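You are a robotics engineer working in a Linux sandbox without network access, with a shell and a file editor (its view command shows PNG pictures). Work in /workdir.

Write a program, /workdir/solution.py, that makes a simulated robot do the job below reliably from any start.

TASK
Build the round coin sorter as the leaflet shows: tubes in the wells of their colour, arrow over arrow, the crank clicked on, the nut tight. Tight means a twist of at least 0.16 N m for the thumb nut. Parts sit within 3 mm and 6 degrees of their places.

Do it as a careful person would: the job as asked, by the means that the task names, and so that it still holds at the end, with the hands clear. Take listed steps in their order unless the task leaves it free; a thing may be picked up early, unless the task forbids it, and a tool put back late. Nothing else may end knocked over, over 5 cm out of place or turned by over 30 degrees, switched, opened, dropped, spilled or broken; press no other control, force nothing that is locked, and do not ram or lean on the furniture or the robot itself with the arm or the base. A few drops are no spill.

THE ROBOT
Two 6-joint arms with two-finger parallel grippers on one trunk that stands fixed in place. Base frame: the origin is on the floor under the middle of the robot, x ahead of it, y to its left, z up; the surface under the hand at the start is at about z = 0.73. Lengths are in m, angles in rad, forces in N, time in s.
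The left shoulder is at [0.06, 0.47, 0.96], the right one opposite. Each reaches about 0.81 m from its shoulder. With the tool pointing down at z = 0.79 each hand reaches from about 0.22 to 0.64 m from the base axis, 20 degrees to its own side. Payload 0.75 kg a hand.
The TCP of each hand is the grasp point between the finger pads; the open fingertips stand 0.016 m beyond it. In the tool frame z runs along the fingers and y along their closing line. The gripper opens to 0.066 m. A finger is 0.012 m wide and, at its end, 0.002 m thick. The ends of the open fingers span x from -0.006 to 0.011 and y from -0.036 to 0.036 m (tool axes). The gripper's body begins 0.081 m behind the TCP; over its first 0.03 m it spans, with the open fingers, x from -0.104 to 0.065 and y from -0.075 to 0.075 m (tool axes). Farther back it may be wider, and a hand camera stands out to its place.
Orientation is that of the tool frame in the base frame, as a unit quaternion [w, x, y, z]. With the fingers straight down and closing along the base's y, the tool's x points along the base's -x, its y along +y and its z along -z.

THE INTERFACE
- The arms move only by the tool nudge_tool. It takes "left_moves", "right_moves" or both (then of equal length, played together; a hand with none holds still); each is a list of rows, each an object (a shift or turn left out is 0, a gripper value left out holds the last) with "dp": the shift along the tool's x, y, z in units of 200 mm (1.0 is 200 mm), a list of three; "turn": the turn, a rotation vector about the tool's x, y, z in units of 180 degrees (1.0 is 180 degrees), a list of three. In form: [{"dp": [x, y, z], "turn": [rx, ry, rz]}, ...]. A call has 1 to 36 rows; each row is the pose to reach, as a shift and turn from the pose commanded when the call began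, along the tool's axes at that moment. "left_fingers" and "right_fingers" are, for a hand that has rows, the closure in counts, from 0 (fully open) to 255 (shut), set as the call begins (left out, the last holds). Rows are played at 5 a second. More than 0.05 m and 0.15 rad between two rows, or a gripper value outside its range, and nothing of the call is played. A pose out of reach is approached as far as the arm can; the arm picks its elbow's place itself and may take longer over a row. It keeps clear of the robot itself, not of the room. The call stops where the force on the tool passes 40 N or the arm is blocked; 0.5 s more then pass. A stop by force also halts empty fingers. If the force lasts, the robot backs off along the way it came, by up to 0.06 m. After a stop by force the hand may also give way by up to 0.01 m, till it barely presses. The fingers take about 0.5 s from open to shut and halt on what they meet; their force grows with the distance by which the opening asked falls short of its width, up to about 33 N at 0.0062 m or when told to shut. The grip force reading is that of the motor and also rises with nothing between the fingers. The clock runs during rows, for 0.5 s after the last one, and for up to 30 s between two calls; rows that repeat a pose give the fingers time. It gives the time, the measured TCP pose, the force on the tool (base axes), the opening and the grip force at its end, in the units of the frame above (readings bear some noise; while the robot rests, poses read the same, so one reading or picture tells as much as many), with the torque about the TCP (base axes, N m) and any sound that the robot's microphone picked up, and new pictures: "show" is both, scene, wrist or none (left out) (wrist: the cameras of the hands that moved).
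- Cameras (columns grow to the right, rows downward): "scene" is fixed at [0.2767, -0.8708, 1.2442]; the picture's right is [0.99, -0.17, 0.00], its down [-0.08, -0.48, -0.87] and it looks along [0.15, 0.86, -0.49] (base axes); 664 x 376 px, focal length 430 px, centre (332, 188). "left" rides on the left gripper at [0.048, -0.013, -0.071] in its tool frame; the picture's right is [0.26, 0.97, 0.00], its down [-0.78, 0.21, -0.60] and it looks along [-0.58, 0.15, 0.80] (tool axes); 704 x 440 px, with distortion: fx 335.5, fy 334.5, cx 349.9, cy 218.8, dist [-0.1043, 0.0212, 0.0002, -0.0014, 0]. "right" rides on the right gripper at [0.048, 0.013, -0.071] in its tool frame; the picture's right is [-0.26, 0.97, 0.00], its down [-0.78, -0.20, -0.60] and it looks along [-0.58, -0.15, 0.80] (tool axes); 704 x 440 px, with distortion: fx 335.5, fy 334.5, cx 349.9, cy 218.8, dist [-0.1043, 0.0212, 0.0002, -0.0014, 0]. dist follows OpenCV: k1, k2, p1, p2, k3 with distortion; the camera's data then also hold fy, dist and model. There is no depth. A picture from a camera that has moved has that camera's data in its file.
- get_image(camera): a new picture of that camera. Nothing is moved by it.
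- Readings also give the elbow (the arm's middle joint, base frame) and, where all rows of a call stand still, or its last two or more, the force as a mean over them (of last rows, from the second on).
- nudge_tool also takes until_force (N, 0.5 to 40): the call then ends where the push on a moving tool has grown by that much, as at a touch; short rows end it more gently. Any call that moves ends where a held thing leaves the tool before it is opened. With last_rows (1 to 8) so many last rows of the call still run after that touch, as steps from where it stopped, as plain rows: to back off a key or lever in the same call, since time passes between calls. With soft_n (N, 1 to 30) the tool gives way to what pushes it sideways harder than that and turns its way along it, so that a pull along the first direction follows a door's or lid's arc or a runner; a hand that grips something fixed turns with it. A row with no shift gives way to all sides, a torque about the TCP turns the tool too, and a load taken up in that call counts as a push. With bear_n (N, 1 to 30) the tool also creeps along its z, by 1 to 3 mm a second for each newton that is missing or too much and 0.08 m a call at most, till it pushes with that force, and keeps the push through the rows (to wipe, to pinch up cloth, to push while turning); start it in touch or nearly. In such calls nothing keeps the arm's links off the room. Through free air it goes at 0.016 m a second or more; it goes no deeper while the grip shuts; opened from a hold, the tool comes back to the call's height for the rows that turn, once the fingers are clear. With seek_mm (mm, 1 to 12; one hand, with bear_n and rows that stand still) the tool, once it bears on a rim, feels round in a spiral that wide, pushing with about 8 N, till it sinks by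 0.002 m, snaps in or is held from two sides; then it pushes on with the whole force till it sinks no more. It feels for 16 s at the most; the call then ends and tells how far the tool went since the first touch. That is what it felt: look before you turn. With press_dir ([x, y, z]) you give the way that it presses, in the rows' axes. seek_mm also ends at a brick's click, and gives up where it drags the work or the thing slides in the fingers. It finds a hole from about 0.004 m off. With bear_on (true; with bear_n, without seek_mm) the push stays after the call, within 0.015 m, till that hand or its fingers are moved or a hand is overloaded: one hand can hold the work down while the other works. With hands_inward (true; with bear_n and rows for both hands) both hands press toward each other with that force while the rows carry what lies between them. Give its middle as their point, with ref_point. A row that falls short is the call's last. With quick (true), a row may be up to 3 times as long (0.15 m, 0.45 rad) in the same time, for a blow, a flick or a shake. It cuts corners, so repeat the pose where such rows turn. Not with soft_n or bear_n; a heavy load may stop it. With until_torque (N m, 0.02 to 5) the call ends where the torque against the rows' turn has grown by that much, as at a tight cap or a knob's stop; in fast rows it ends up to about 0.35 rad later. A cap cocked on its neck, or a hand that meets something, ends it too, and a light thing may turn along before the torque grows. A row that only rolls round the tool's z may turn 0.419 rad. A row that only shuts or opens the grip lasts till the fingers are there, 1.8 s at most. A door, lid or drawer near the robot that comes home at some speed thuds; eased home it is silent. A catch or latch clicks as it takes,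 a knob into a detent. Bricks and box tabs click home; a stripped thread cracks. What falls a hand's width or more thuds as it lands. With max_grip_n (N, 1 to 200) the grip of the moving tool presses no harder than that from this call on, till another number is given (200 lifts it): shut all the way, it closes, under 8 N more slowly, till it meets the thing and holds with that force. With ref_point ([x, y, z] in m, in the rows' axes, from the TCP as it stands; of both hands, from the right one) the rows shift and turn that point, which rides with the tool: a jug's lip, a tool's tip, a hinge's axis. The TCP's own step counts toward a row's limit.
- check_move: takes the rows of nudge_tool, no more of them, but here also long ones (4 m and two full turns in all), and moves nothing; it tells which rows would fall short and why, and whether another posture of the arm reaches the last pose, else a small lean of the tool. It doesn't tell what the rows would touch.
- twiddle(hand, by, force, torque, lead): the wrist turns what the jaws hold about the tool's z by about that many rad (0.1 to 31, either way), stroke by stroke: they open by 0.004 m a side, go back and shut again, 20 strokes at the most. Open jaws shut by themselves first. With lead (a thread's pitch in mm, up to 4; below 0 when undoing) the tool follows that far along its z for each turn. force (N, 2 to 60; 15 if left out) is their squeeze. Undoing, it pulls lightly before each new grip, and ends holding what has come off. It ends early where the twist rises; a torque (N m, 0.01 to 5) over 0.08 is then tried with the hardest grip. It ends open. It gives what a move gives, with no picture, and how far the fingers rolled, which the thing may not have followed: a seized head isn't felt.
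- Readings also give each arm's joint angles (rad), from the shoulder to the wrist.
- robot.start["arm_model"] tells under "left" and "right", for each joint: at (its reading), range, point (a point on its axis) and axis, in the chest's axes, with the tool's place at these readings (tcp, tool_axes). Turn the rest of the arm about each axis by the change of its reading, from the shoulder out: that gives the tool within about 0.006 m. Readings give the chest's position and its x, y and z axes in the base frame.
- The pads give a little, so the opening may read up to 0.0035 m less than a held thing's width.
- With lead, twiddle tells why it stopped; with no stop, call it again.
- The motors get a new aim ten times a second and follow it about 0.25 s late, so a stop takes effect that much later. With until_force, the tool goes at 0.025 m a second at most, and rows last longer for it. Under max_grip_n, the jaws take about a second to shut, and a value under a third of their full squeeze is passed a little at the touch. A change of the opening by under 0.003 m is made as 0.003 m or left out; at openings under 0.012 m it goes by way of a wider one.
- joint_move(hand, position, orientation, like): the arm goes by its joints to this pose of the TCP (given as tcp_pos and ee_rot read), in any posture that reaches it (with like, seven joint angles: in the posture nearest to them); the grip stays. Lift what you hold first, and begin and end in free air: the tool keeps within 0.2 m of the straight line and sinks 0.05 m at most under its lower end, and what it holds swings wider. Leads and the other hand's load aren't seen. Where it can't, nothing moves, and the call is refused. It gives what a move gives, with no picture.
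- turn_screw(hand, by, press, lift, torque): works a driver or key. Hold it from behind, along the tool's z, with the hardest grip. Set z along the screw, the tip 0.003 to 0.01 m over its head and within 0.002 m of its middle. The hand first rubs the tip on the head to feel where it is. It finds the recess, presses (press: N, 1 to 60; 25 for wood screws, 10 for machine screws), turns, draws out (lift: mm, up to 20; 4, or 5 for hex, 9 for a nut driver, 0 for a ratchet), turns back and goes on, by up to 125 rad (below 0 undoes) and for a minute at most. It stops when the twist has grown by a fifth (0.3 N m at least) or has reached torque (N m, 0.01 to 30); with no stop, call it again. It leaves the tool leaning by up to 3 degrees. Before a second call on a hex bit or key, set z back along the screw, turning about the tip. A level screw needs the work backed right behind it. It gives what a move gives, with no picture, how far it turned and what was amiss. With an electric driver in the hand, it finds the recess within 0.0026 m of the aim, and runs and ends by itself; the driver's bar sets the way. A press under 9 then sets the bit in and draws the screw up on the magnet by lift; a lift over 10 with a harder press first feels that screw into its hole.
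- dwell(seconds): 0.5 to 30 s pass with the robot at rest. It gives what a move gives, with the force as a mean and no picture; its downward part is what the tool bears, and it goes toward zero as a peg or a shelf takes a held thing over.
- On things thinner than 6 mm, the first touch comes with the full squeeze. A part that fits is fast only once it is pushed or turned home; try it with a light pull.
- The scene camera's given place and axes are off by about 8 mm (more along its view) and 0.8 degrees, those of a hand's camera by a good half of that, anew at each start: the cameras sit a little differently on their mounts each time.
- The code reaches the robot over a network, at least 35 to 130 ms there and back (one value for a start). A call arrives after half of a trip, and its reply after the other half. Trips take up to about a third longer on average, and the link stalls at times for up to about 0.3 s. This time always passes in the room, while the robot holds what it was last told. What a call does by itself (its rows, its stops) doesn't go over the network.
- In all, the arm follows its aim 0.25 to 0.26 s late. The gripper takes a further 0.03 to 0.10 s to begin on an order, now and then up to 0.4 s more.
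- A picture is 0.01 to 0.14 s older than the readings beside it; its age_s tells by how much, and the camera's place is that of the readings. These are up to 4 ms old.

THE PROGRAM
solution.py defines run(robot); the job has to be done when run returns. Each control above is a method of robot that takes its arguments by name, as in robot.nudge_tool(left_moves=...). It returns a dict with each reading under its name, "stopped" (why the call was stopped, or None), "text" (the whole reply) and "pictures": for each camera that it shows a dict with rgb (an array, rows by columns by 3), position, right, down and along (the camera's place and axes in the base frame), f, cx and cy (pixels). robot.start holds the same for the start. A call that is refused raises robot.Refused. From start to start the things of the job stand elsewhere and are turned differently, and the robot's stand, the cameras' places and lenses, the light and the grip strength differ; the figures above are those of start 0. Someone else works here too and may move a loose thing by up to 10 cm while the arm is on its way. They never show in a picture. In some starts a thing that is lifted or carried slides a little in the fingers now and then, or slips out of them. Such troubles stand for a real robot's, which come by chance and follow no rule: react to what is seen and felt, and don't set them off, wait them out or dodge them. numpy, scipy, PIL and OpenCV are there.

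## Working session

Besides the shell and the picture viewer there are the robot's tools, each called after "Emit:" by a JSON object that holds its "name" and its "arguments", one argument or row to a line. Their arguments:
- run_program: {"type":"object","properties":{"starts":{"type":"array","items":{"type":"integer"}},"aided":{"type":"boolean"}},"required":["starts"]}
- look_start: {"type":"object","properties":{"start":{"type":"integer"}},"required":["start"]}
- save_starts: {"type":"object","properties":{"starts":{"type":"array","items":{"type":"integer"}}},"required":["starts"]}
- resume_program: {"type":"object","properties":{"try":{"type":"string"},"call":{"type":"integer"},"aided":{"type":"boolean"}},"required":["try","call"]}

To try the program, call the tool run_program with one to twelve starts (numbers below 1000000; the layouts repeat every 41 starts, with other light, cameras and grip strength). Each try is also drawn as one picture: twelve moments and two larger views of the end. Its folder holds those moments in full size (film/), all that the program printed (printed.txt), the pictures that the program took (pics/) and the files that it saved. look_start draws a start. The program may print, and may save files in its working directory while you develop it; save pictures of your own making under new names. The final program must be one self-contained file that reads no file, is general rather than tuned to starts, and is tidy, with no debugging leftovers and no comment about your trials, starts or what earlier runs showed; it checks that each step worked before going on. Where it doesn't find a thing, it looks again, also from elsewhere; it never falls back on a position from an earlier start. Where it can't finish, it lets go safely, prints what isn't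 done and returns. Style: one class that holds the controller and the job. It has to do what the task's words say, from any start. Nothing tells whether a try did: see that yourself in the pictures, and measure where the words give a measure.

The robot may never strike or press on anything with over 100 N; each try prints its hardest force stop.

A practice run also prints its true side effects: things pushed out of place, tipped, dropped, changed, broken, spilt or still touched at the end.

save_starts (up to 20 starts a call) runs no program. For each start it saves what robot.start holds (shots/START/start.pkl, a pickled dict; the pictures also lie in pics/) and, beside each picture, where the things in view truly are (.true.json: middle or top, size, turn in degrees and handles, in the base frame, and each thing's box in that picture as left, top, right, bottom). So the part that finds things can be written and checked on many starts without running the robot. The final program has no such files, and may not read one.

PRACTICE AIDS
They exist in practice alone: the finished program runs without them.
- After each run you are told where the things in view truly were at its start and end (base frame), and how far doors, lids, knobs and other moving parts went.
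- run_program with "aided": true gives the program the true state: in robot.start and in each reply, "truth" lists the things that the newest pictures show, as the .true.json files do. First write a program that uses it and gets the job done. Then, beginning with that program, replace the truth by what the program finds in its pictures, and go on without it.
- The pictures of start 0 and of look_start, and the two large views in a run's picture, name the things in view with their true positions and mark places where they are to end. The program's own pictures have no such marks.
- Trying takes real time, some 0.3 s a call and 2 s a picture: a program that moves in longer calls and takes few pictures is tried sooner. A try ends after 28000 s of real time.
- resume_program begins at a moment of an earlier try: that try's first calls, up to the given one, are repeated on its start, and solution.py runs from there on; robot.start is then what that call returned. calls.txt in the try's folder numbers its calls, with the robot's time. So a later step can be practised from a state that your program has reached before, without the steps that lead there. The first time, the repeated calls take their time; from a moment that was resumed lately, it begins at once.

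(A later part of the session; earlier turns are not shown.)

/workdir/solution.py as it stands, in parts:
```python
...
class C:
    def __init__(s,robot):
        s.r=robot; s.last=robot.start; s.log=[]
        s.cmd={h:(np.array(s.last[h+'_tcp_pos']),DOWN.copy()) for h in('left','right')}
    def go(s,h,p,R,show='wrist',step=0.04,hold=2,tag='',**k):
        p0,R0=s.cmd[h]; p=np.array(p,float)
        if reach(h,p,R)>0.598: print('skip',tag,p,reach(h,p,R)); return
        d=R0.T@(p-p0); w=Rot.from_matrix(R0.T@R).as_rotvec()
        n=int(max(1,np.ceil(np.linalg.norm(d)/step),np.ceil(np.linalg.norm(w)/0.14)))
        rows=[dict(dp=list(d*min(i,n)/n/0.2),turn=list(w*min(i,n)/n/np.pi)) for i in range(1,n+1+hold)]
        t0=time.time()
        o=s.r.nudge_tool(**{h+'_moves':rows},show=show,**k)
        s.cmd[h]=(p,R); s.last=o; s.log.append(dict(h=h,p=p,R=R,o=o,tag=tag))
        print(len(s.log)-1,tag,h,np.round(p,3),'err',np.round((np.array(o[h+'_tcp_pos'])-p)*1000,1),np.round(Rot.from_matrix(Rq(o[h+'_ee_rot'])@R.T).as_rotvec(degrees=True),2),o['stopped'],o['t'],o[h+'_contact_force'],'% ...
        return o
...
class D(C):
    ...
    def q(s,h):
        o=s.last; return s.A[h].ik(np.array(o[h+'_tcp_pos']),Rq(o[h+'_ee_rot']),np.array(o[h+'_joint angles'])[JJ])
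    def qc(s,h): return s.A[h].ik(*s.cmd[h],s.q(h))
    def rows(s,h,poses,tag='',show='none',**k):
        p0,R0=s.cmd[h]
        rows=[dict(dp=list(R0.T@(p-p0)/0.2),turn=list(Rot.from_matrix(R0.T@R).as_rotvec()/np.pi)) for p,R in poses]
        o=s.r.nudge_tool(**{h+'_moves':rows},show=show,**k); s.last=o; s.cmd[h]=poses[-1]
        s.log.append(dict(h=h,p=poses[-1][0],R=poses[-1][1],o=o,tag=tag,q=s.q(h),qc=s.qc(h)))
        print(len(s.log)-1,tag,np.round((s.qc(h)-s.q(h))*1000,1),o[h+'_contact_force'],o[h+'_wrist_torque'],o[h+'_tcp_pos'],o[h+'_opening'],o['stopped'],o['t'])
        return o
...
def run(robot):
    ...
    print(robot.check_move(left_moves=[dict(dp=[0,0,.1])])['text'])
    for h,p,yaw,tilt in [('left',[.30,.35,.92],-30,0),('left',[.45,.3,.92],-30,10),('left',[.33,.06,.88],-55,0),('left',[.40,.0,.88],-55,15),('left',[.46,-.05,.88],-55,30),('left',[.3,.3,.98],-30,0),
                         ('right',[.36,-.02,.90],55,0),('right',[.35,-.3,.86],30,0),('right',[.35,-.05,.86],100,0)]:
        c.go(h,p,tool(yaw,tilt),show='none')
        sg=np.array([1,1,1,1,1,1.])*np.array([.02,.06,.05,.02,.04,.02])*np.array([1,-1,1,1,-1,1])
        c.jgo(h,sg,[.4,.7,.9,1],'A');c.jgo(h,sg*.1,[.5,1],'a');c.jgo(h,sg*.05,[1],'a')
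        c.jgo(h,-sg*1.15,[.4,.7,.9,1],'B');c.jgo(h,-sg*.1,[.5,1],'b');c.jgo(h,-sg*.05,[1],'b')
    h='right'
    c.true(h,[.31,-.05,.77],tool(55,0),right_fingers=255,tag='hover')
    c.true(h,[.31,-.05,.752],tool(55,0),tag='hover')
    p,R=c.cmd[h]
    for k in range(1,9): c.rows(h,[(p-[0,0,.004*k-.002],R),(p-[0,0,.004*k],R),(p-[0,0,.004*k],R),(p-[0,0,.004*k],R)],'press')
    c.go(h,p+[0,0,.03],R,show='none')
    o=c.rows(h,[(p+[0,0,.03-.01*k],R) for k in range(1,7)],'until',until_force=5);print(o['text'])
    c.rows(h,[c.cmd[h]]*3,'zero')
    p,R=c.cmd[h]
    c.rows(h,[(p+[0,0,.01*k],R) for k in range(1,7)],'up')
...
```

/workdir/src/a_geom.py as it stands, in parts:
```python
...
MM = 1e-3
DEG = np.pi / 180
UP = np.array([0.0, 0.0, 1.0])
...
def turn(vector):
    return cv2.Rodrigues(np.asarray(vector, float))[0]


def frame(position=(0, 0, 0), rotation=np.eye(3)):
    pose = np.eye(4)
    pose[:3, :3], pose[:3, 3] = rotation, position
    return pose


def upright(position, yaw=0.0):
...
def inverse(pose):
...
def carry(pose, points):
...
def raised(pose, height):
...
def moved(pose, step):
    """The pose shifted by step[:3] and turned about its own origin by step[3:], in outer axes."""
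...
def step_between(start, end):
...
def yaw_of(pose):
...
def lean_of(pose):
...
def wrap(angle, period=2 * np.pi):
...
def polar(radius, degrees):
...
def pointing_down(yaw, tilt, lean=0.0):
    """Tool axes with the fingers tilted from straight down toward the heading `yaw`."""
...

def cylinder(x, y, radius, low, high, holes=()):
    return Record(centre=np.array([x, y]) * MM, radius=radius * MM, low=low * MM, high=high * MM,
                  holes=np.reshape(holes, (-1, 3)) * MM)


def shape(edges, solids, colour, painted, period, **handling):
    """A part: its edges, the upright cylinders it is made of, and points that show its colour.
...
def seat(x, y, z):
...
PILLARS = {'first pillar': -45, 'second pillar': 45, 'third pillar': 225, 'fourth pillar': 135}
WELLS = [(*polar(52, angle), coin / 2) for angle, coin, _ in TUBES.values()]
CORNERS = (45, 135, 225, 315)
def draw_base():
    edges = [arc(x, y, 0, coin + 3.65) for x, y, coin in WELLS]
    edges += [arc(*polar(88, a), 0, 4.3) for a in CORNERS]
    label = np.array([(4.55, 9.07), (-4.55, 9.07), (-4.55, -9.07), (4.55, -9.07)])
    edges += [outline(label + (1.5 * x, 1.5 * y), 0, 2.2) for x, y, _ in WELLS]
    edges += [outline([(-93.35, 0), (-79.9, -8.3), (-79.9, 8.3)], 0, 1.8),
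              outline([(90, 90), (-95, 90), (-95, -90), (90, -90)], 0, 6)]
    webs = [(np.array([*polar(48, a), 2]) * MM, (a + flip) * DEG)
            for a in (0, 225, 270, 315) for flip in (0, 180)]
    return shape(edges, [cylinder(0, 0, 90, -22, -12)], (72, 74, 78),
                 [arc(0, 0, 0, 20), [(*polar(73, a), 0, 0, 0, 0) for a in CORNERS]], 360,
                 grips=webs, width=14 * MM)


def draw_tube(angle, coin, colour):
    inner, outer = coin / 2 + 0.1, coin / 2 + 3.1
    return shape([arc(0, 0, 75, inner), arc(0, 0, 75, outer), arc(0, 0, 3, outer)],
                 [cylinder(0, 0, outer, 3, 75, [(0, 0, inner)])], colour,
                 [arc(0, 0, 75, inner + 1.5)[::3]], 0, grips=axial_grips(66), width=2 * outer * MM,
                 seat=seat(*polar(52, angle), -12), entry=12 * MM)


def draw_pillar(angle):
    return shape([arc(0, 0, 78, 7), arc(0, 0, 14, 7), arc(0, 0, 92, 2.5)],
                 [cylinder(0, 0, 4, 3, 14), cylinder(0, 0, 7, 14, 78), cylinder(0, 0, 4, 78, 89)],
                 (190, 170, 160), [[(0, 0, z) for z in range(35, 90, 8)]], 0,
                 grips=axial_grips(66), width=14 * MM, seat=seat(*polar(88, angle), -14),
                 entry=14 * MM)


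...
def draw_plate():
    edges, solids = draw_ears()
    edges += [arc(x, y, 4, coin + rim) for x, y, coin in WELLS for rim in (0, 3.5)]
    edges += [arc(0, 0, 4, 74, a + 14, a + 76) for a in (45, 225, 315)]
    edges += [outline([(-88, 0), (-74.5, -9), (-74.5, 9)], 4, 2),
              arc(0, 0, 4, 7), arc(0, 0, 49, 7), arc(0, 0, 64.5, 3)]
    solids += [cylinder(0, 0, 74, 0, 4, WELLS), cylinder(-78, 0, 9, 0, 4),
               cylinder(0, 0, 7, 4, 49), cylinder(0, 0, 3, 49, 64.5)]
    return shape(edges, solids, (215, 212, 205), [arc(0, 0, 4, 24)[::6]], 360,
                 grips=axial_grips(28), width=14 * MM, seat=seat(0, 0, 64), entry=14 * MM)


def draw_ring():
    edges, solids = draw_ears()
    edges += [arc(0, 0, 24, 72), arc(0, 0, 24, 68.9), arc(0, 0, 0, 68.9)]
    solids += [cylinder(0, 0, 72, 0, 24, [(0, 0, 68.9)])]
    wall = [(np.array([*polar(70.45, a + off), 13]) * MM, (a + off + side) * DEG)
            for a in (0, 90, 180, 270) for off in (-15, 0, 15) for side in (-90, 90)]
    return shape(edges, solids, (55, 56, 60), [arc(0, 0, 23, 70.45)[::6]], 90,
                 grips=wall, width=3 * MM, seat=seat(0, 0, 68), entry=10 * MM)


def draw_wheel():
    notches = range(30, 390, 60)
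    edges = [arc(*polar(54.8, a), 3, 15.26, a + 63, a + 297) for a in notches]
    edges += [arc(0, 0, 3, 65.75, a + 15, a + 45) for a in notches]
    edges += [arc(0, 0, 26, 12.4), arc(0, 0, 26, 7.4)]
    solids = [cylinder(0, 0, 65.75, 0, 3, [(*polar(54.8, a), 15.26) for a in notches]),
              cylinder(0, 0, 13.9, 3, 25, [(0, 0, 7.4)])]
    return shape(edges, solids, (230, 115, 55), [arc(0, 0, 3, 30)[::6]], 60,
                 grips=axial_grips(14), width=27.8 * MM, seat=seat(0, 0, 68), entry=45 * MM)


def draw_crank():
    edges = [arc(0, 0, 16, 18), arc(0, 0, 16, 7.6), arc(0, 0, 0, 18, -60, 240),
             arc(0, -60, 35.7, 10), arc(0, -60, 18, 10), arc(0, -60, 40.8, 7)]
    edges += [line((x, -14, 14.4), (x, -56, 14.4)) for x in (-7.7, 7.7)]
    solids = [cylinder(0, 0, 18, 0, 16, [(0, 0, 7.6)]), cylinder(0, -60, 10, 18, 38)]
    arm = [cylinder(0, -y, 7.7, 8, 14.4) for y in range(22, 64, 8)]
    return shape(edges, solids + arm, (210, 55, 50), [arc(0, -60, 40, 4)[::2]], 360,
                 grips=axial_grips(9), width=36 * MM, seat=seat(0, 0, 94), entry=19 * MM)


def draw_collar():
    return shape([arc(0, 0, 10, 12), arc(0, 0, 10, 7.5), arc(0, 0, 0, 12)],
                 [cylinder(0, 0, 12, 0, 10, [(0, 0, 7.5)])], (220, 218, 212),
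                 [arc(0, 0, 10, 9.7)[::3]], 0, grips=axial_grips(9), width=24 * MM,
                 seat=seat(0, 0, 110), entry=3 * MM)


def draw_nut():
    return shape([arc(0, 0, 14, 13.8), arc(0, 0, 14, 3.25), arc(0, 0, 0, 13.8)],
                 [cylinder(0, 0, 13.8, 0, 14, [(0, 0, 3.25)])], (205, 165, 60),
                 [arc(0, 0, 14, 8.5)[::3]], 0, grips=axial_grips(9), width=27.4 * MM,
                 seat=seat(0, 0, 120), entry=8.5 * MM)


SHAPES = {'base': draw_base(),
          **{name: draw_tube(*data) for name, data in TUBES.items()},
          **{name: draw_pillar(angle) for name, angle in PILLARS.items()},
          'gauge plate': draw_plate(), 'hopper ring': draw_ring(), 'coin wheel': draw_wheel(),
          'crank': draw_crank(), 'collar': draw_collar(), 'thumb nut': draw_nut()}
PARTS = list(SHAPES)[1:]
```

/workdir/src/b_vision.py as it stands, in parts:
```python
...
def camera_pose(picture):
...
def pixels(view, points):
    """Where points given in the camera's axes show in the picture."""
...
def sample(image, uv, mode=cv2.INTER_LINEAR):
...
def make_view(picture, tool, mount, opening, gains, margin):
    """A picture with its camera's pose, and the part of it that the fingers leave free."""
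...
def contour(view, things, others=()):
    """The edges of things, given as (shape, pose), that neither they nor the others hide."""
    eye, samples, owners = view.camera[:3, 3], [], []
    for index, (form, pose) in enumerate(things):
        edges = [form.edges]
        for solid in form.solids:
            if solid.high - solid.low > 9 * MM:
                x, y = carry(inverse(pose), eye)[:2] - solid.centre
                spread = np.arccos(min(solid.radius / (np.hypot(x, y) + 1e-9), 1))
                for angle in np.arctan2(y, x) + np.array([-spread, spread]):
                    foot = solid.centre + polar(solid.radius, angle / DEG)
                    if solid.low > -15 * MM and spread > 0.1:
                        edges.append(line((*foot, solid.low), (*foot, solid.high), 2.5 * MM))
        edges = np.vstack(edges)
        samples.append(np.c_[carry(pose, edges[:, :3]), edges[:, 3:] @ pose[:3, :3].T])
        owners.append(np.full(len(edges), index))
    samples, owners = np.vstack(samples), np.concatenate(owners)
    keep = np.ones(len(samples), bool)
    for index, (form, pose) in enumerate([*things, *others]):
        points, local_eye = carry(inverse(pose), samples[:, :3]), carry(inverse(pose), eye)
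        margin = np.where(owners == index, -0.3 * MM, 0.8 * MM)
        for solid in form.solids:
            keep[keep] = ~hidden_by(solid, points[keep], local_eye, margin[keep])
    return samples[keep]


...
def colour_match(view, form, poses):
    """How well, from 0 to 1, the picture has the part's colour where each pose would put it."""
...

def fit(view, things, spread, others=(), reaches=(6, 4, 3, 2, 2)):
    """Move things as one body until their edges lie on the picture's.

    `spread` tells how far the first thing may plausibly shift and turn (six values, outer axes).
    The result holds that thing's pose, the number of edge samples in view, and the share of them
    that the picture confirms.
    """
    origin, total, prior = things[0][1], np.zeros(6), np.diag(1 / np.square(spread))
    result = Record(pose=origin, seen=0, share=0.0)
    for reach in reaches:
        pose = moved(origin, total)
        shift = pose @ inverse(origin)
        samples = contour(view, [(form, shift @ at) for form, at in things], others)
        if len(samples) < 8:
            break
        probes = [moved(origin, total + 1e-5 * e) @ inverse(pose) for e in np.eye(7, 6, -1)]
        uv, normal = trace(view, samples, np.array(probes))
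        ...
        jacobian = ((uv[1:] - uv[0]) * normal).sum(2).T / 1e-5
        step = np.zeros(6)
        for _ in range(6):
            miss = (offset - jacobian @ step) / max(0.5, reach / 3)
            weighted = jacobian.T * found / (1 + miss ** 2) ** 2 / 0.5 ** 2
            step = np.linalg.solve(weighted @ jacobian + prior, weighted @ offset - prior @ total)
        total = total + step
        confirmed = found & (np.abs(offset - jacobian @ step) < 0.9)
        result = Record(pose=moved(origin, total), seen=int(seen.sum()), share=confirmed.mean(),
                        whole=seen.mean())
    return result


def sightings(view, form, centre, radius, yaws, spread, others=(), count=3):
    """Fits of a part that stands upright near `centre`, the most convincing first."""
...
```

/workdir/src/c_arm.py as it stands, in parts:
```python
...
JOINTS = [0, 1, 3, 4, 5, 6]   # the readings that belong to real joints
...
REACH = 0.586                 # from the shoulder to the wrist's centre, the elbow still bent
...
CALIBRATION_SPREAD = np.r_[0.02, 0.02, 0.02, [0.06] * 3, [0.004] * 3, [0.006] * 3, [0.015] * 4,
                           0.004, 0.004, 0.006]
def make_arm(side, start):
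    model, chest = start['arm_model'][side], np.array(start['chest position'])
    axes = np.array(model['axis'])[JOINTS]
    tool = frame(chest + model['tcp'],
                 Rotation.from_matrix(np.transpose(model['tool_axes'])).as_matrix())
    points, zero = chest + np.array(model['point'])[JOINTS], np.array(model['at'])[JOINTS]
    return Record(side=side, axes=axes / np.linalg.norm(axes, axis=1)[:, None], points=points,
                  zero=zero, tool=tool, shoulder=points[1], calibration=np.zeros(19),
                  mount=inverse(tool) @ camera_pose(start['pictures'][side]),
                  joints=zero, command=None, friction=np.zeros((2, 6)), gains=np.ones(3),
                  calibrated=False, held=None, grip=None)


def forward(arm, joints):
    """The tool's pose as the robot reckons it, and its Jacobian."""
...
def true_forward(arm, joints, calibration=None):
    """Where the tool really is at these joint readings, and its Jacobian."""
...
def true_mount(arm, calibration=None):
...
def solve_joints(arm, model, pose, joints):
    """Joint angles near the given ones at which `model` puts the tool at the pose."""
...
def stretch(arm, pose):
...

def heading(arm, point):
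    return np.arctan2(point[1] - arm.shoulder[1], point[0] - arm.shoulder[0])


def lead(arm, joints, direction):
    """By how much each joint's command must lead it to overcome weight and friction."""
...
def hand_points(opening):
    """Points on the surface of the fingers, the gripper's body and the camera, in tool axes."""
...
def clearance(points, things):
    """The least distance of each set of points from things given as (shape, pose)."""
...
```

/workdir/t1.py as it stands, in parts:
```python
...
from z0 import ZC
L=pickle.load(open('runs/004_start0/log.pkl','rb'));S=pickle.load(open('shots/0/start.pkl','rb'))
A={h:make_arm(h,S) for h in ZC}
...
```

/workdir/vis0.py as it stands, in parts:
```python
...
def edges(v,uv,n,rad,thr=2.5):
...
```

```bash
cd /workdir; python3 - <<'E'
import re
s=open('src/a_geom.py').read()
s=s.replace('''def cylinder(x, y, radius, low, high, holes=()):
    return Record(centre=np.array([x, y]) * MM, radius=radius * MM, low=low * MM, high=high * MM,
                  holes=np.reshape(holes, (-1, 3)) * MM)
''','''def cylinder(x, y, radius, low, high, holes=(), outlined=False):
    """An upright solid with round holes; `outlined` if its two sides show as edges."""
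    return Record(centre=np.array([x, y]) * MM, radius=radius * MM, low=low * MM, high=high * MM,
                  holes=np.reshape(holes, (-1, 3)) * MM, outlined=outlined)
''')
s=s.replace('''    return shape(edges, [cylinder(0, 0, 90, -22, -12)], (72, 74, 78),''','''    solids = [cylinder(0, 0, 82, -22, 0, [(x, y, coin + 3.65) for x, y, coin in WELLS])]
    solids += [cylinder(*polar(88, a), 28, -22, 0) for a in CORNERS]
    return shape(edges, solids, (72, 74, 78),''')
s=s.replace("grips=webs, width=14 * MM)","grips=webs, width=14 * MM, seat=seat(0, 0, 0))")
s=s.replace("[(0, 0, inner)])], colour","[(0, 0, inner)], True)], colour")
s=s.replace("[cylinder(0, 0, 4, 3, 14), cylinder(0, 0, 7, 14, 78), cylinder(0, 0, 4, 78, 89)],","[cylinder(0, 0, 4, 0, 14), cylinder(0, 0, 7, 14, 78, (), True),\n                  cylinder(0, 0, 4, 78, 90, (), True)],")
s=s.replace("cylinder(0, 0, 7, 4, 49), cylinder(0, 0, 3, 49, 64.5)]","cylinder(0, 0, 7, 4, 49, (), True), cylinder(0, 0, 3, 49, 64.5, (), True)]")
s=s.replace("[(0, 0, 68.9)])]","[(0, 0, 68.9)], True)]").replace("[(0, 0, 7.4)])]","[(0, 0, 7.4)], True)]")
s=s.replace("[(0, 0, 7.6)]), cylinder(0, -60, 10, 18, 38)]","[(0, 0, 7.6)], True), cylinder(0, -60, 10, 18, 37, (), True)]")
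s=s.replace("[(0, 0, 7.5)])]","[(0, 0, 7.5)], True)]").replace("[(0, 0, 3.25)])]","[(0, 0, 3.25)], True)]")
open('src/a_geom.py','w').write(s)
s=open('src/b_vision.py').read()
s=s.replace("if solid.high - solid.low > 9 * MM:","if solid.outlined:").replace("if solid.low > -15 * MM and spread > 0.1:","if spread > 0.1:")
s=s.replace("def fit(view, things, spread, others=(), reaches=(6, 4, 3, 2, 2)):","def fit(view, things, spread, others=(), reaches=(6, 4, 3, 2, 2), pivot=None):")
s=s.replace('''    `spread` tells how far the first thing may plausibly shift and turn (six values, outer axes).
    The result holds that thing's pose, the number of edge samples in view, and the share of them
    that the picture confirms.
    """
    origin, total, prior = things[0][1], np.zeros(6), np.diag(1 / np.square(spread))
    result = Record(pose=origin, seen=0, share=0.0)''','''    `spread` tells how far they may plausibly shift, and turn about the pivot (six values). The
    result holds that step, the first thing's pose, the number of edge samples in view, and the
    share of them that the picture confirms.
    """
    first = things[0][1]
    origin = frame(first[:3, 3] if pivot is None else pivot)
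    total, prior = np.zeros(6), np.diag(1 / np.square(spread))
    result = Record(step=total, pose=first, seen=0, share=0.0, whole=0.0)''')
s=s.replace('''        result = Record(pose=moved(origin, total), seen=int(seen.sum()), share=confirmed.mean(),
                        whole=seen.mean())''','''        result = Record(step=total, pose=moved(origin, total) @ inverse(origin) @ first,
                        seen=int(seen.sum()), share=confirmed.mean(), whole=seen.mean())''')
open('src/b_vision.py','w').write(s)
s=open('src/c_arm.py').read()
s=s.replace('''def heading(arm, point):''','''def within_reach(arm, pose, pivot=None):
    """The pose, tilted about the pivot (else the TCP) as far as it takes for the arm to reach it."""
    pivot = pose[:3, 3] if pivot is None else pivot
    axis = np.cross(pivot - arm.shoulder, UP)
    axis /= np.linalg.norm(axis)
    for _ in range(40):
        excess = stretch(arm, pose) - REACH
        if excess < 1e-4:
            break
        pose = frame(pivot, turn(axis * min(excess / 0.3, 0.05))) @ frame(-pivot) @ pose
    return pose


def heading(arm, point):''')
open('src/c_arm.py','w').write(s)
E
cat > src/d_job.py <<'E'


# ---------------------------------------------------------------- the controller and the job

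BASE_TOP = 0.752              # defines the height of the program's own frame
TRAY_FLOOR = BASE_TOP - 18 * MM
PAD = np.array([1.5, 0, 10]) * MM          # the middle of a grip, in tool axes
DEAD_BAND = np.array([0.6, 1.5, 1.2, 0.6, 0.6, 1.5]) * 1e-3   # joint steps not worth making
WIDE_OPEN = 0.066

# The hand's swing from its natural heading, its tilt and lean (degrees), the camera's distance.
FIRST_VIEWS = ((50, 0, 0, 0.24), (0, 28, 0, 0.22), (-50, 0, 0, 0.24), (0, 0, 0, 0.21))
CLOSE_VIEWS = ((15, 8, 18, 0.19), (70, 0, 0, 0.17), (0, 32, 0, 0.16), (-70, 0, 0, 0.17),
               (-15, 8, -18, 0.19))
# Where to look for the base, and for parts (mirrored for the right arm).
BASE_AIMS = ((0.45, 0), (0.45, 0.13), (0.45, -0.13), (0.56, 0), (0.34, 0))
PART_AIMS = ((0.40, 0.26), (0.54, 0.26), (0.40, 0.42), (0.54, 0.42), (0.30, 0.34), (0.42, 0.12),
             (0.42, 0.56), (0.62, 0.34), (0.58, 0.12), (0.56, 0.56), (0.28, 0.14), (0.28, 0.52))


class CoinSorterBuilder:
    """Controls both arms and builds the sorter. A step that can't be done raises RuntimeError."""

    def __init__(self, robot):
        self.robot = robot
        self.arms = [make_arm(side, robot.start) for side in ('right', 'left')]
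        self.poses = {}          # where each thing was last seen
        self.built = ['base']    # what belongs to the sorter so far
        self.base_views = []     # what the arms are calibrated from
        self.base_stand = 0      # counts the places where the base has stood
        self.note(robot.start)

    # ------------------------------------------------------------ moving

    def note(self, reading):
        self.reading = reading
        for arm in self.arms:
            w, *xyz = reading[arm.side + '_ee_rot']
            pose = frame(reading[arm.side + '_tcp_pos'], Rotation.from_quat([*xyz, w]).as_matrix())
            angles = np.array(reading[arm.side + '_joint angles'])[JOINTS]
            arm.joints = solve_joints(arm, forward, pose, angles)
            arm.opening = reading[arm.side + '_opening']

    def tool(self, arm):
        return true_forward(arm, arm.joints)[0]

    def relax(self, arm):
        """Command the pose that the arm is in: it stops pressing, and its command is known."""
        joints, reading = arm.joints, self.reading
        self.note(self.robot.joint_move(hand=arm.side, position=reading[arm.side + '_tcp_pos'],
                                        orientation=reading[arm.side + '_ee_rot'],
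                                        like=reading[arm.side + '_joint angles']))
        arm.command = joints

    def play(self, arm, commands, opening=None):
        """Send joint commands as rows; tells whether all of them were played."""
        rows, last = [], arm.command
        for command in commands:
            step = step_between(forward(arm, last)[0], forward(arm, command)[0])
            count = int(max(np.linalg.norm(step[:3]) / 0.045, np.linalg.norm(step[3:]) / 0.135)) + 1
            rows += list(np.linspace(last, command, count + 1)[1:])
            last = command
        for first in range(0, len(rows), 36):
            chunk, origin = rows[first:first + 36], inverse(forward(arm, arm.command)[0])
            steps = [step_between(np.eye(4), origin @ forward(arm, row)[0]) for row in chunk]
            call = {arm.side + '_moves': [{'dp': (s[:3] / 0.2).tolist(),
                                           'turn': (s[3:] / np.pi).tolist()} for s in steps]}
            if opening is not None:
                call[arm.side + '_fingers'] = round(float(np.clip(1 - opening / WIDE_OPEN, 0, 1)) * 255)
            self.note(self.robot.nudge_tool(**call))
            arm.command = chunk[-1]
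            if self.reading['stopped']:
                self.relax(arm)
                return False
        return True

    def follow(self, arm, path, free=True, opening=None):
        """Follow a joint path with leading commands; in free air, learn what lead it takes."""
        path = np.vstack([arm.joints, path])
        offset, direction, commands = arm.command - arm.joints, np.zeros(6), []
        for i, joints in enumerate(path):
            ahead = path[min(i + 3, len(path) - 1)] - path[max(i - 1, 0)]
            direction = np.where(np.abs(ahead) > DEAD_BAND, np.sign(ahead), direction)
            commands.append(joints + np.where(direction, lead(arm, joints, direction), offset))
        done = self.play(arm, commands + commands[-1:], opening)
        if done and free:
            miss = 0.7 * np.clip(path[-1] - arm.joints, -0.008, 0.008)
            arm.friction = np.clip(arm.friction + [miss * (direction > 0), miss * (direction < 0)],
                                   -0.025, 0.025)
        return done

    def glide(self, arm, goals, speed, free=True, opening=None):
        """Take the tool along straight lines through the goal poses."""
        start, joints, path = self.tool(arm), arm.joints, []
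        for goal in goals:
            step = step_between(start, goal)
            count = int(max(np.linalg.norm(step[:3]) / (0.2 * speed),
                            np.linalg.norm(step[3:]) / 0.1)) + 1
            for share in np.arange(1, count + 1) / count:
                pose = moved(start, step * (share - 0.1 * np.sin(2 * np.pi * share)))
                joints = solve_joints(arm, true_forward, within_reach(arm, pose), joints)
                path.append(joints)
            start = goal
        return self.follow(arm, path, free, opening)

    def travel(self, arm, goal, opening=None):
        """Go to the goal by way of a height at which hand and load clear everything."""
        start = self.tool(arm)
        hang = 20 * MM + (SHAPES[arm.held].grips[0][0][2] if arm.held else 0)
        tops = [pose[2, 3] + form.height for form, pose in self.things(without=[arm.held])]
        height = max([TRAY_FLOOR + 0.092, *tops]) + hang + 12 * MM
        route = [raised(pose, height - pose[2, 3]) for pose in (start, goal) if pose[2, 3] < height]
        if not self.glide(arm, route + [goal], 0.16, opening=opening):
            raise RuntimeError(f'the {arm.side} arm was stopped on its way')

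    def settle(self, arm, goal, point, tolerance):
        """Bring the tool to the goal until its `point` is within the tolerance sideways.

        The last millimetres are made by the wrist alone, whose friction matters least.
        """
        for _ in range(7):
            tool, jacobian = true_forward(arm, arm.joints)
            miss, twist = carry(goal, point) - carry(tool, point), step_between(tool, goal)[3:]
            if np.abs(miss).max() > 2.5 * MM or np.linalg.norm(twist[:2]) > 1.2 * DEG:
                self.glide(arm, [goal], 0.04)
            elif np.linalg.norm(miss[:2]) > tolerance or abs(twist[2]) > 0.4 * DEG:
                lever = carry(tool, point) - tool[:3, 3]
                motion = jacobian[:3, 3:] + np.cross(jacobian[3:, 3:].T, lever).T
                step = np.linalg.solve([*motion[:2], jacobian[5, 3:]], [*miss[:2], twist[2]])
                self.follow(arm, [arm.joints + np.r_[0, 0, 0, step]])
            else:
                break

    def lower(self, arm, goal, point, speed, free=False):
        """Shift the tool without turning it, so that its `point` goes where the goal has it."""
        tool = self.tool(arm)
        self.glide(arm, [frame(carry(goal, point) - carry(tool, point)) @ tool], speed, free)
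        return (carry(self.tool(arm), point) - carry(goal, point))[2]

    def set_fingers(self, arm, opening):
        self.play(arm, [arm.command] * 3, opening)

    def park(self, arm):
        spot = arm.shoulder * [1, 0.85, 0] + [0.27, 0, 1.0]
        if np.linalg.norm(self.tool(arm)[:3, 3] - spot) > 0.04:
            self.travel(arm, frame(spot, pointing_down(heading(arm, spot), 0)), WIDE_OPEN)

    def take_turn(self, arm):
        """Get the other arm out of this one's way."""
        self.park(self.arms[arm is self.arms[0]])

    def nearer_arm(self, point):
        return min(self.arms, key=lambda arm: np.linalg.norm(point - arm.shoulder))

    # ------------------------------------------------------------ looking

    def things(self, names=None, without=()):
        return [(SHAPES[name], self.poses[name]) for name in (self.poses if names is None else names)
                if name not in without]

    def look(self, arm):
        picture = self.robot.get_image(camera=arm.side)['pictures'][arm.side]
        joints = solve_joints(arm, forward, camera_pose(picture) @ inverse(arm.mount), arm.joints)
        view = make_view(picture, true_forward(arm, joints)[0], true_mount(arm), arm.opening,
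                         arm.gains, 4 if arm.calibrated else 14)
        view.arm, view.joints = arm, joints
        return view

    def look_at(self, arm, target, distance, swing=0, tilt=0, lean=0):
        """Go where the camera has the target between the open fingers, and take a picture."""
        axes = pointing_down(heading(arm, target) + swing * DEG, tilt * DEG, lean * DEG)
        eye = arm.mount[:3, 3]
        sight = np.array([10, 0, 16]) * MM - eye
        pose = frame(target - axes @ (eye + distance * sight / np.linalg.norm(sight)), axes)
        self.travel(arm, within_reach(arm, pose, np.asarray(target)), WIDE_OPEN)
        return self.look(arm)

    def spot(self, view, name, centre, radius):
        """The pose of the named loose part if it shows within `radius` of the centre."""
        form = SHAPES[name]
        others = [(f, pose) for f, pose in self.things(without=[name])]
        yaws = np.arange(-30, 31, 5) * DEG + (yaw_of(self.poses[name]) if name in self.poses else 0)
        spread = np.r_[5 * MM, 5 * MM, 1.5 * MM, 0.003, 0.003, 0.2]
        for found in sightings(view, form, np.r_[centre[:2], TRAY_FLOOR], radius, yaws, spread,
                               count=6 if name in PILLARS else 3):
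            position = found.pose[:3, 3]
            rivals = [Record(painted=form.painted, colour=SHAPES[tube].colour)
                      for tube in TUBES if name in TUBES and tube != name]
            if (found.share > 0.62 and found.seen > 35 and found.whole > 0.45 and found.colour > 0.35
                    and -7 * MM < position[2] - TRAY_FLOOR < 4 * MM
                    and all(colour_match(view, r, found.pose[None]) < found.colour for r in rivals)
                    and all(np.linalg.norm((position - p[:3, 3])[:2]) > 15 * MM for _, p in others)):
                return upright(position, yaw_of(found.pose) if form.period else 0)
        return None

    def survey(self, arm, names):
        """Look over the arm's side of the table until the named parts are found."""
        for x, y in PART_AIMS:
            if all(name in self.poses for name in names):
                return
            self.take_turn(arm)
            aim = np.array([x, y * np.sign(arm.shoulder[1]), TRAY_FLOOR])
            view = self.look_at(arm, aim, 0.33)
            for name in names:
                if name not in self.poses:
                    pose = self.spot(view, name, aim, 0.21)
                    if pose is not None:
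                        self.poses[name] = pose

    # ------------------------------------------------------------ calibration

    def sight_base(self, view, centre, radius, yaws):
        """Find the bare base in a view whose camera pose is only roughly known, and keep it."""
        spread = np.r_[[0.02] * 3, 0.08, 0.08, 0.2]
        for height in (0, 0.02, -0.02):
            for found in sightings(view, SHAPES['base'], centre + UP * height, radius, yaws, spread):
                if found.share > 0.4:
                    found = fit(view, [(SHAPES['base'], found.pose)], spread)
                if found.share > 0.7 and found.seen > 250:
                    self.base_views.append(Record(arm=view.arm, joints=view.joints, stand=self.base_stand,
                                                  base=inverse(view.camera) @ found.pose))
                    return found.pose
        return None

    def solve_calibration(self):
        """Find the arms' errors that make all views of the base agree; returns the worst misfit."""
        stands = sorted({view.stand for view in self.base_views})

        def seen_base(view, calibration):
            return (true_forward(view.arm, view.joints, calibration)[0]
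                    @ true_mount(view.arm, calibration) @ view.base)

        def misfits(x):
            rows = []
            for view in self.base_views:
                bx, by, yaw = x[38:].reshape(-1, 3)[stands.index(view.stand)]
                seen = seen_base(view, x[:19] if view.arm is self.arms[0] else x[19:38])
                rows.append(step_between(upright((bx, by, BASE_TOP), yaw), seen))
            return np.array(rows) / np.r_[[0.2 * MM] * 3, [0.06 * DEG] * 3]

        guess = [arm.calibration for arm in self.arms]
        for stand in stands:
            view = next(view for view in self.base_views if view.stand == stand)
            pose = seen_base(view, view.arm.calibration)
            guess.append([*pose[:2, 3], yaw_of(pose)])
        x = least_squares(lambda x: np.r_[misfits(x).ravel(), x[:38] / np.tile(CALIBRATION_SPREAD, 2)],
                          np.concatenate(guess), method='lm', x_scale=0.01).x
        self.arms[0].calibration, self.arms[1].calibration = x[:19], x[19:38]
        self.poses['base'] = upright((*x[-3:-1], BASE_TOP), x[-1])
        return np.abs(misfits(x)).max()

    def find_base(self, arm):
        known = [self.poses['base'][:2, 3]] if 'base' in self.poses else []
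        for yaws in (np.arange(-30, 31, 5), np.arange(-180, 180, 5)):
            for aim in [*known, *BASE_AIMS]:
                aim = np.r_[aim, BASE_TOP]
                view = self.look_at(arm, aim, 0.3, tilt=5)
                pose = self.sight_base(view, aim, 0.15, yaws * DEG)
                if pose is not None:
                    grey = np.median(sample(view.image, pixels(view, carry(
                        inverse(view.camera) @ pose, SHAPES['base'].painted))), axis=0)
                    gains = arm.gains * SHAPES['base'].colour / grey
                    arm.gains = gains / gains.mean()
                    return
        raise RuntimeError('the base was not found')

    def calibrate(self, arm, views):
        """Look at the base from several sides and calibrate the arm from that."""
        self.take_turn(arm)
        self.find_base(arm)
        for swing, tilt, lean, distance in views:
            if self.solve_calibration() > 6:
                self.base_stand += 1
                self.base_views[-1].stand = self.base_stand
                self.solve_calibration()
            base = self.poses['base']
            view = self.look_at(arm, base[:3, 3], distance, swing, tilt, lean)
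            yaws = yaw_of(base) + np.arange(-8, 9, 2) * DEG
            if self.sight_base(view, base[:3, 3], 0.035, yaws) is None:
                self.base_stand += 1
                self.find_base(arm)
        self.solve_calibration()
        arm.calibrated = True

    # ------------------------------------------------------------ gripping

    def plan_grip(self, arm, name, goal):
        """The tool's pose in the part's axes that best suits both where it is and its goal."""
        form = SHAPES[name]
        options = [(frame(point, pointing_down(yaw, tilt * DEG)) @ frame(-PAD), yaw, tilt)
                   for point, yaw in form.grips for tilt in range(0, 41, 4)]
        grips = np.array([option[0] for option in options])
        cost = np.array([float(option[2]) for option in options])
        for pose, play in ((self.poses[name], 12 * MM), (goal, 4 * MM)):
            tools = pose @ grips
            swing = [wrap(yaw_of(pose) + yaw - heading(arm, pose[:3, 3])) for _, yaw, _ in options]
            cost += 5 * np.square(swing) + 1000 * (np.abs(swing) > 130 * DEG)
            excess = np.array([stretch(arm, raised(tool, 20 * MM)) for tool in tools]) - REACH
            cost += 10 * np.maximum(excess / MM + 4, 0)
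            points = (hand_points(form.width + play) @ tools[:, :3, :3].transpose(0, 2, 1)
                      + tools[:, None, :3, 3])
            near = [(f, at) for f, at in self.things(without=[name])
                    if np.linalg.norm(at[:2, 3] - pose[:2, 3]) < 0.2]
            gap = clearance(points, near) / MM
            cost += 2 * np.maximum(4 - gap, 0) + 12 * np.maximum(1 - gap, 0)
        return grips[cost.argmin()]

    def grasp(self, arm, name, tool):
        """Come down on the part with the tool at this pose and shut the fingers on it."""
        form = SHAPES[name]
        above = max(self.poses[name][2, 3] + form.solids[0].high - carry(tool, PAD)[2], 0) + 16 * MM
        self.glide(arm, [raised(tool, above)], 0.08, opening=min(form.width + 12 * MM, WIDE_OPEN))
        self.settle(arm, raised(tool, above), PAD, 1.2 * MM)
        if self.lower(arm, tool, PAD, 0.03, free=True) > 4 * MM:
            return False
        self.settle(arm, tool, PAD, 0.7 * MM)
        self.set_fingers(arm, 0)
        return -5 * MM < arm.opening - form.width < 3 * MM

    def release(self, arm, name):
        """Open the fingers a little and draw them up off the part."""
        self.set_fingers(arm, SHAPES[name].width + 5 * MM)
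        arm.held = None
        self.glide(arm, [raised(self.tool(arm), 35 * MM)], 0.05)

    # ------------------------------------------------------------ the base

    def working_spot(self):
        """Where on the free table between the parts the base is best for both arms."""
        base = self.poses['base'][:3, 3]
        discs = np.array([[*carry(pose, [*solid.centre, 0])[:2], solid.radius]
                          for form, pose in self.things(without=['base']) for solid in form.solids])
        x = min(base[0], (discs[:, 0] - discs[:, 2]).min() + 0.095)
        on_left = discs[:, 1] > base[1]
        most = max(base[1], (discs[:, 1] - discs[:, 2])[on_left].min(initial=1) - 0.13)
        least = min(base[1], (discs[:, 1] + discs[:, 2])[~on_left].max(initial=-1) + 0.125)
        right = self.arms[0].shoulder
        plumb = right[1] + np.sqrt(0.556 ** 2 - (x - right[0]) ** 2)
        y = min(plumb, most) if plumb > least else np.clip(0.01 - plumb, least, most)
        return upright((x, y, BASE_TOP))

    def pull_base(self):
        """Pinch the web between two wells and slide the base to where both arms reach it."""
        goal = self.working_spot()
        for _ in range(3):
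            base = self.poses['base']
            if np.linalg.norm(goal[:2, 3] - base[:2, 3]) < 12 * MM:
                return
            arm = self.nearer_arm(base[:3, 3])
            self.take_turn(arm)
            self.check_sorter(self.look_at(arm, base[:3, 3], 0.2), base[:3, 3])
            base = self.poses['base']
            grip = self.plan_grip(arm, 'base', goal)
            self.travel(arm, raised(base @ grip, 0.04))
            if self.grasp(arm, 'base', base @ grip):
                start, lag = self.tool(arm), np.zeros(6)
                for share in (0.25, 0.5, 0.75, 1, 1):
                    target = moved(start, share * step_between(start, goal @ grip))
                    self.glide(arm, [moved(target, lag)], 0.04, free=False)
                    lag[:2] = np.clip(lag + step_between(self.tool(arm), target), -0.025, 0.025)[:2]
                self.relax(arm)
                base = self.tool(arm) @ inverse(grip)
                self.poses['base'] = upright((*base[:2, 3], BASE_TOP), yaw_of(base))
            self.release(arm, 'base')
            self.base_stand += 1
            self.find_base(arm)
            self.solve_calibration()

    # ------------------------------------------------------------ assembling

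    def seat_of(self, name):
        anchor = 'gauge plate' if 'gauge plate' in self.built else 'base'
        return self.poses[anchor] @ inverse(SHAPES[anchor].seat) @ SHAPES[name].seat

    def check_sorter(self, view, pivot, others=()):
        """Bring the sorter's pose up to date from a view, most exactly at the pivot."""
        spread = np.r_[2 * MM, 2 * MM, 0.7 * MM, 0.002, 0.002, 0.02]
        found = fit(view, self.things(self.built), spread, others, pivot=pivot)
        if found.seen > 60 and found.share > 0.6:
            shift = upright(pivot + found.step[:3], found.step[5]) @ frame(-pivot)
            for name in self.built:
                self.poses[name] = shift @ self.poses[name]
        return found

    def check_grip(self, view):
        """Measure how the held part sits in the fingers."""
        arm, form = view.arm, SHAPES[view.arm.held]
        local = Record(**{**vars(view), 'camera': inverse(view.tool) @ view.camera})
        spread = np.r_[3 * MM, 1 * MM, 3 * MM, 2 * DEG, 5 * DEG, 3 * DEG]
        found = fit(local, [(form, arm.grip)], spread, reaches=(10, 7, 5, 3, 2, 2), pivot=PAD)
        if found.share > 0.55:
            arm.grip = found.pose
        return found

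    def pick(self, arm, name):
        """Look at the part from close by, take it and lift it."""
        form, pose = SHAPES[name], self.poses[name]
        tool = pose @ self.plan_grip(arm, name, self.seat_of(name))
        self.travel(arm, tool @ frame(UP * -(0.035 + form.height - form.grips[0][0][2])), WIDE_OPEN)
        pose = self.spot(self.look(arm), name, pose[:3, 3], 12 * MM)
        if pose is None:
            del self.poses[name]
            return False
        self.poses[name] = pose
        if not self.grasp(arm, name, pose @ self.plan_grip(arm, name, self.seat_of(name))):
            self.release(arm, name)
            return False
        arm.held, arm.grip = name, inverse(self.tool(arm)) @ pose
        self.glide(arm, [raised(self.tool(arm), 20 * MM)], 0.03, free=False)
        return True

    def insert(self, arm, name):
        """Bring the held part over its place, aim it by the camera and lower it home."""
        form = SHAPES[name]

        def tool_at(height):
            return raised(self.seat_of(name), height) @ inverse(arm.grip)

        for _ in range(4):
            self.travel(arm, tool_at(form.entry + 10 * MM))
            view = self.look(arm)
            self.check_grip(view)
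            mouth = self.seat_of(name)[:3, 3] + UP * form.entry
            self.check_sorter(view, mouth, [(form, view.tool @ arm.grip)])
            foot = arm.grip[:3, 3]
            self.glide(arm, [tool_at(form.entry + 3 * MM)], 0.03)
            self.settle(arm, tool_at(form.entry + 3 * MM), foot, 0.35 * MM)
            if self.lower(arm, tool_at(max(form.entry - 6 * MM, 0)), foot, 0.015) < 2.5 * MM:
                self.lower(arm, tool_at(-1 * MM), foot, 0.02)
                self.poses[name] = self.tool(arm) @ arm.grip
                return True
            self.glide(arm, [tool_at(form.entry + 10 * MM)], 0.03, free=False)
        raise RuntimeError(f'the {name} does not go into its place')

    def inspect(self, arm, name):
        """Look at the sorter and tell whether the part sits in its place."""
        form, place = SHAPES[name], self.seat_of(name)
        top = place[:3, 3] + UP * form.height
        view = self.look_at(arm, (top + self.poses['base'][:3, 3]) / 2, 0.22)
        self.check_sorter(view, top, [(form, place)])
        place, sorter = self.seat_of(name), self.things(self.built)
        spread = np.r_[1 * MM, 1 * MM, 4 * MM, 1 * DEG, 1 * DEG, 5 * DEG]
        fits = [fit(view, [(form, raised(place, height))], spread, sorter)
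                for height in np.arange(0, form.entry + 4 * MM, 4 * MM)]
        found = max(fits, key=lambda f: f.share)
        self.poses[name] = found.pose
        return found.share > 0.5 and np.linalg.norm(found.pose[:3, 3] - place[:3, 3]) < 2 * MM

    def mount(self, name):
        for _ in range(4):
            for arm in self.arms[::-1]:
                self.survey(arm, [name])
            if name not in self.poses:
                break
            arm = self.nearer_arm(self.poses[name][:3, 3])
            self.take_turn(arm)
            if self.pick(arm, name):
                self.insert(arm, name)
                self.release(arm, name)
                if self.inspect(arm, name):
                    self.built.append(name)
                    return
        raise RuntimeError(f'the {name} could not be put in')

    def prepare(self):
        right, left = self.arms
        for arm in self.arms:
            self.relax(arm)
        self.calibrate(right, FIRST_VIEWS)
        self.survey(right, ['gauge plate', 'hopper ring', 'crank', 'collar', 'thumb nut'])
        self.calibrate(left, FIRST_VIEWS)
        self.survey(left, [*TUBES, *PILLARS, 'coin wheel'])
        pillars = sorted((self.poses.pop(name) for name in PILLARS if name in self.poses),
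                         key=lambda pose: np.linalg.norm(pose[:3, 3] - left.shoulder))
        self.poses.update(zip(PILLARS, pillars))
        self.pull_base()
        for arm in self.arms:
            self.calibrate(arm, CLOSE_VIEWS)

    def build(self):
        self.prepare()
        for name in PARTS:
            self.mount(name)
E
cat > src/dev.py <<'E'


# ================= dev harness =================
import pickle, time, traceback, functools
np.set_printoptions(suppress=True, linewidth=220, precision=1)
LOG = []
_fit = fit
class Tap:
    def __init__(s, r): s.r = r; s.n = 0; s.start = r.start; s.Refused = r.Refused; s.t = r.start['t']
    def __getattr__(s, k):
        f = getattr(s.r, k)
        def g(**kw):
            o = f(**kw); s.n += 1; s.t = o.get('t', s.t)
            if o.get('stopped'): print('   !! stopped', s.n, o['stopped'])
            for l in o['text'].split('\n'):
                if any(w in l.lower() for w in ('sound', 'heard', 'click', 'thud', 'crack')): print('   ~~', s.n, l)
            if k in ('twiddle',): print(o['text'][:400])
            return o
        return g
def mm(v): return np.round(np.asarray(v) * 1000, 1)
def ps(T): return 'None' if T is None else '%s y%.1f l%.1f' % (mm(T[:3, 3]), yaw_of(T) / DEG, lean_of(T) / DEG)
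def fs(f): return 'n%d s%.2f d%s r%s' % (f.seen, f.share, mm(f.step[:3]), f.step[3:] / DEG)
class Dev(CoinSorterBuilder):
    def say(s, *a): print('[%d %.0f]' % (s.robot.n, s.robot.t), *a)
    def state(s): return {k: v for k, v in vars(s).items() if k != 'robot'}
    def check(s, tag):
        pickle.dump(s.state(), open('ck_%s.pkl' % tag.replace(' ', '_'), 'wb')); s.say('== checkpoint', tag)
    def look(s, arm):
        v = super().look(arm); import sys
        LOG.append(dict(n=s.robot.n, by=sys._getframe(1).f_code.co_name + '/' + sys._getframe(2).f_code.co_name, side=arm.side, joints=v.joints, cal=arm.calibration.copy(), opening=arm.opening, gains=arm.gains.copy(),
                        poses=dict(s.poses), built=list(s.built), held=arm.held, grip=arm.grip, tool=v.tool, camera=v.camera))
        return v
    def follow(s, arm, path, free=True, opening=None):
        q0 = arm.joints; r = super().follow(arm, path, free, opening)
        if VERBOSE > 1:
            e = step_between(true_forward(arm, np.array(path[-1]))[0], s.tool(arm))
            s.say('      mv', arm.side[0], len(path), 'dq', np.round((path[-1] - q0) * 1000).astype(int), 'miss', mm(arm.joints - path[-1]), 'xyz', mm(e[:3]), 'F', s.reading[arm.side + '_contact_force'])
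        return r
    def settle(s, arm, goal, point, tol):
        n = s.robot.n; super().settle(arm, goal, point, tol)
        if VERBOSE: s.say('   settle', s.robot.n - n, mm(carry(s.tool(arm), point) - carry(goal, point)), step_between(goal, s.tool(arm))[3:] / DEG)
    def lower(s, arm, goal, point, speed, free=False):
        r = super().lower(arm, goal, point, speed, free)
        if VERBOSE: s.say('   lower', mm(carry(s.tool(arm), point) - carry(goal, point)), s.reading[arm.side + '_contact_force'], s.reading[arm.side + '_opening'])
        return r
    def spot(s, view, name, centre, radius):
        old = s.poses.get(name); r = super().spot(view, name, centre, radius)
        if r is not None or radius < .1: s.say('  spot', name, ps(r), '' if old is None or r is None else mm(r[:3, 3] - old[:3, 3]))
        return r
    def sight_base(s, view, *a):
        r = super().sight_base(view, *a)
        if VERBOSE or r is None: s.say('  base', view.arm.side, ps(r))
        return r
    def calibrate(s, arm, views):
        super().calibrate(arm, views); c = arm.calibration
        s.say('cal', arm.side, 'misfit %.1f' % s.solve_calibration(), c[:6] / DEG, mm(c[6:9]), c[9:12] / DEG, mm(c[12:16]), mm(c[16:]), 'gains', np.round(arm.gains * 100), ps(s.poses['base']))
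    def working_spot(s):
        r = super().working_spot(); s.say('spot for base', ps(r)); return r
    def plan_grip(s, arm, name, goal):
        g = super().plan_grip(arm, name, goal)
        if VERBOSE: s.say('  plan', name, arm.side, 'yaw %.0f tilt %.0f' % (np.arctan2(-g[0, 1], g[1, 1]) / DEG, 180 - lean_of(g) / DEG), 'stretch %.3f %.3f' % (stretch(arm, s.poses[name] @ g), stretch(arm, goal @ g)))
        return g
    def grasp(s, arm, name, tool):
        r = super().grasp(arm, name, tool); s.say('  grasp', name, r, mm(arm.opening), mm(SHAPES[name].width)); return r
    def check_sorter(s, *a, **k):
        f = super().check_sorter(*a, **k); s.say('  sorter', fs(f)); return f
    def check_grip(s, view):
        f = super().check_grip(view); s.say('  grip', fs(f)); return f
    def inspect(s, arm, name):
        r = super().inspect(arm, name); e = step_between(s.seat_of(name), s.poses[name]) if name in s.poses else np.zeros(6)
        s.say('INSPECT', name, r, mm(e[:3]), e[3:] / DEG); return r
    def mount(s, name):
        s.check(name); super().mount(name)
def run(robot):
    t0 = time.time()
    if STATE:
        b = Dev.__new__(Dev); vars(b).update(pickle.loads(STATE)); b.robot = Tap(robot); b.robot.n = CALL0; b.note(robot.start)
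    else:
        pickle.dump(robot.start, open('start.pkl', 'wb')); b = Dev(Tap(robot))
    try: script(b)
    except Exception: traceback.print_exc(file=__import__('sys').stdout)
    pickle.dump(LOG, open('log.pkl', 'wb')); b.check('end'); print('real %.0f s' % (time.time() - t0))
E
cat > mk.py <<'E'
"""mk.py 'script body' [verbose] [checkpoint file, call]  -> solution.py (dev build)"""
import sys,textwrap
src=''.join(open('/workdir/src/%s.py'%f).read() for f in('a_geom','b_vision','c_arm','d_job','dev'))
st=open(sys.argv[3],'rb').read() if len(sys.argv)>3 else None
src+='VERBOSE=%s\nCALL0=%s\nSTATE=%r\ndef script(b):\n%s\n'%(sys.argv[2] if len(sys.argv)>2 else 0,sys.argv[4] if st else 0,st,textwrap.indent(sys.argv[1],'    '))
compile(src,'s','exec');open('/workdir/solution.py','w').write(src)
E
python3 mk.py "b.prepare()
for n in PARTS[:2]: b.mount(n)" 2
```

```text
(no output)
```

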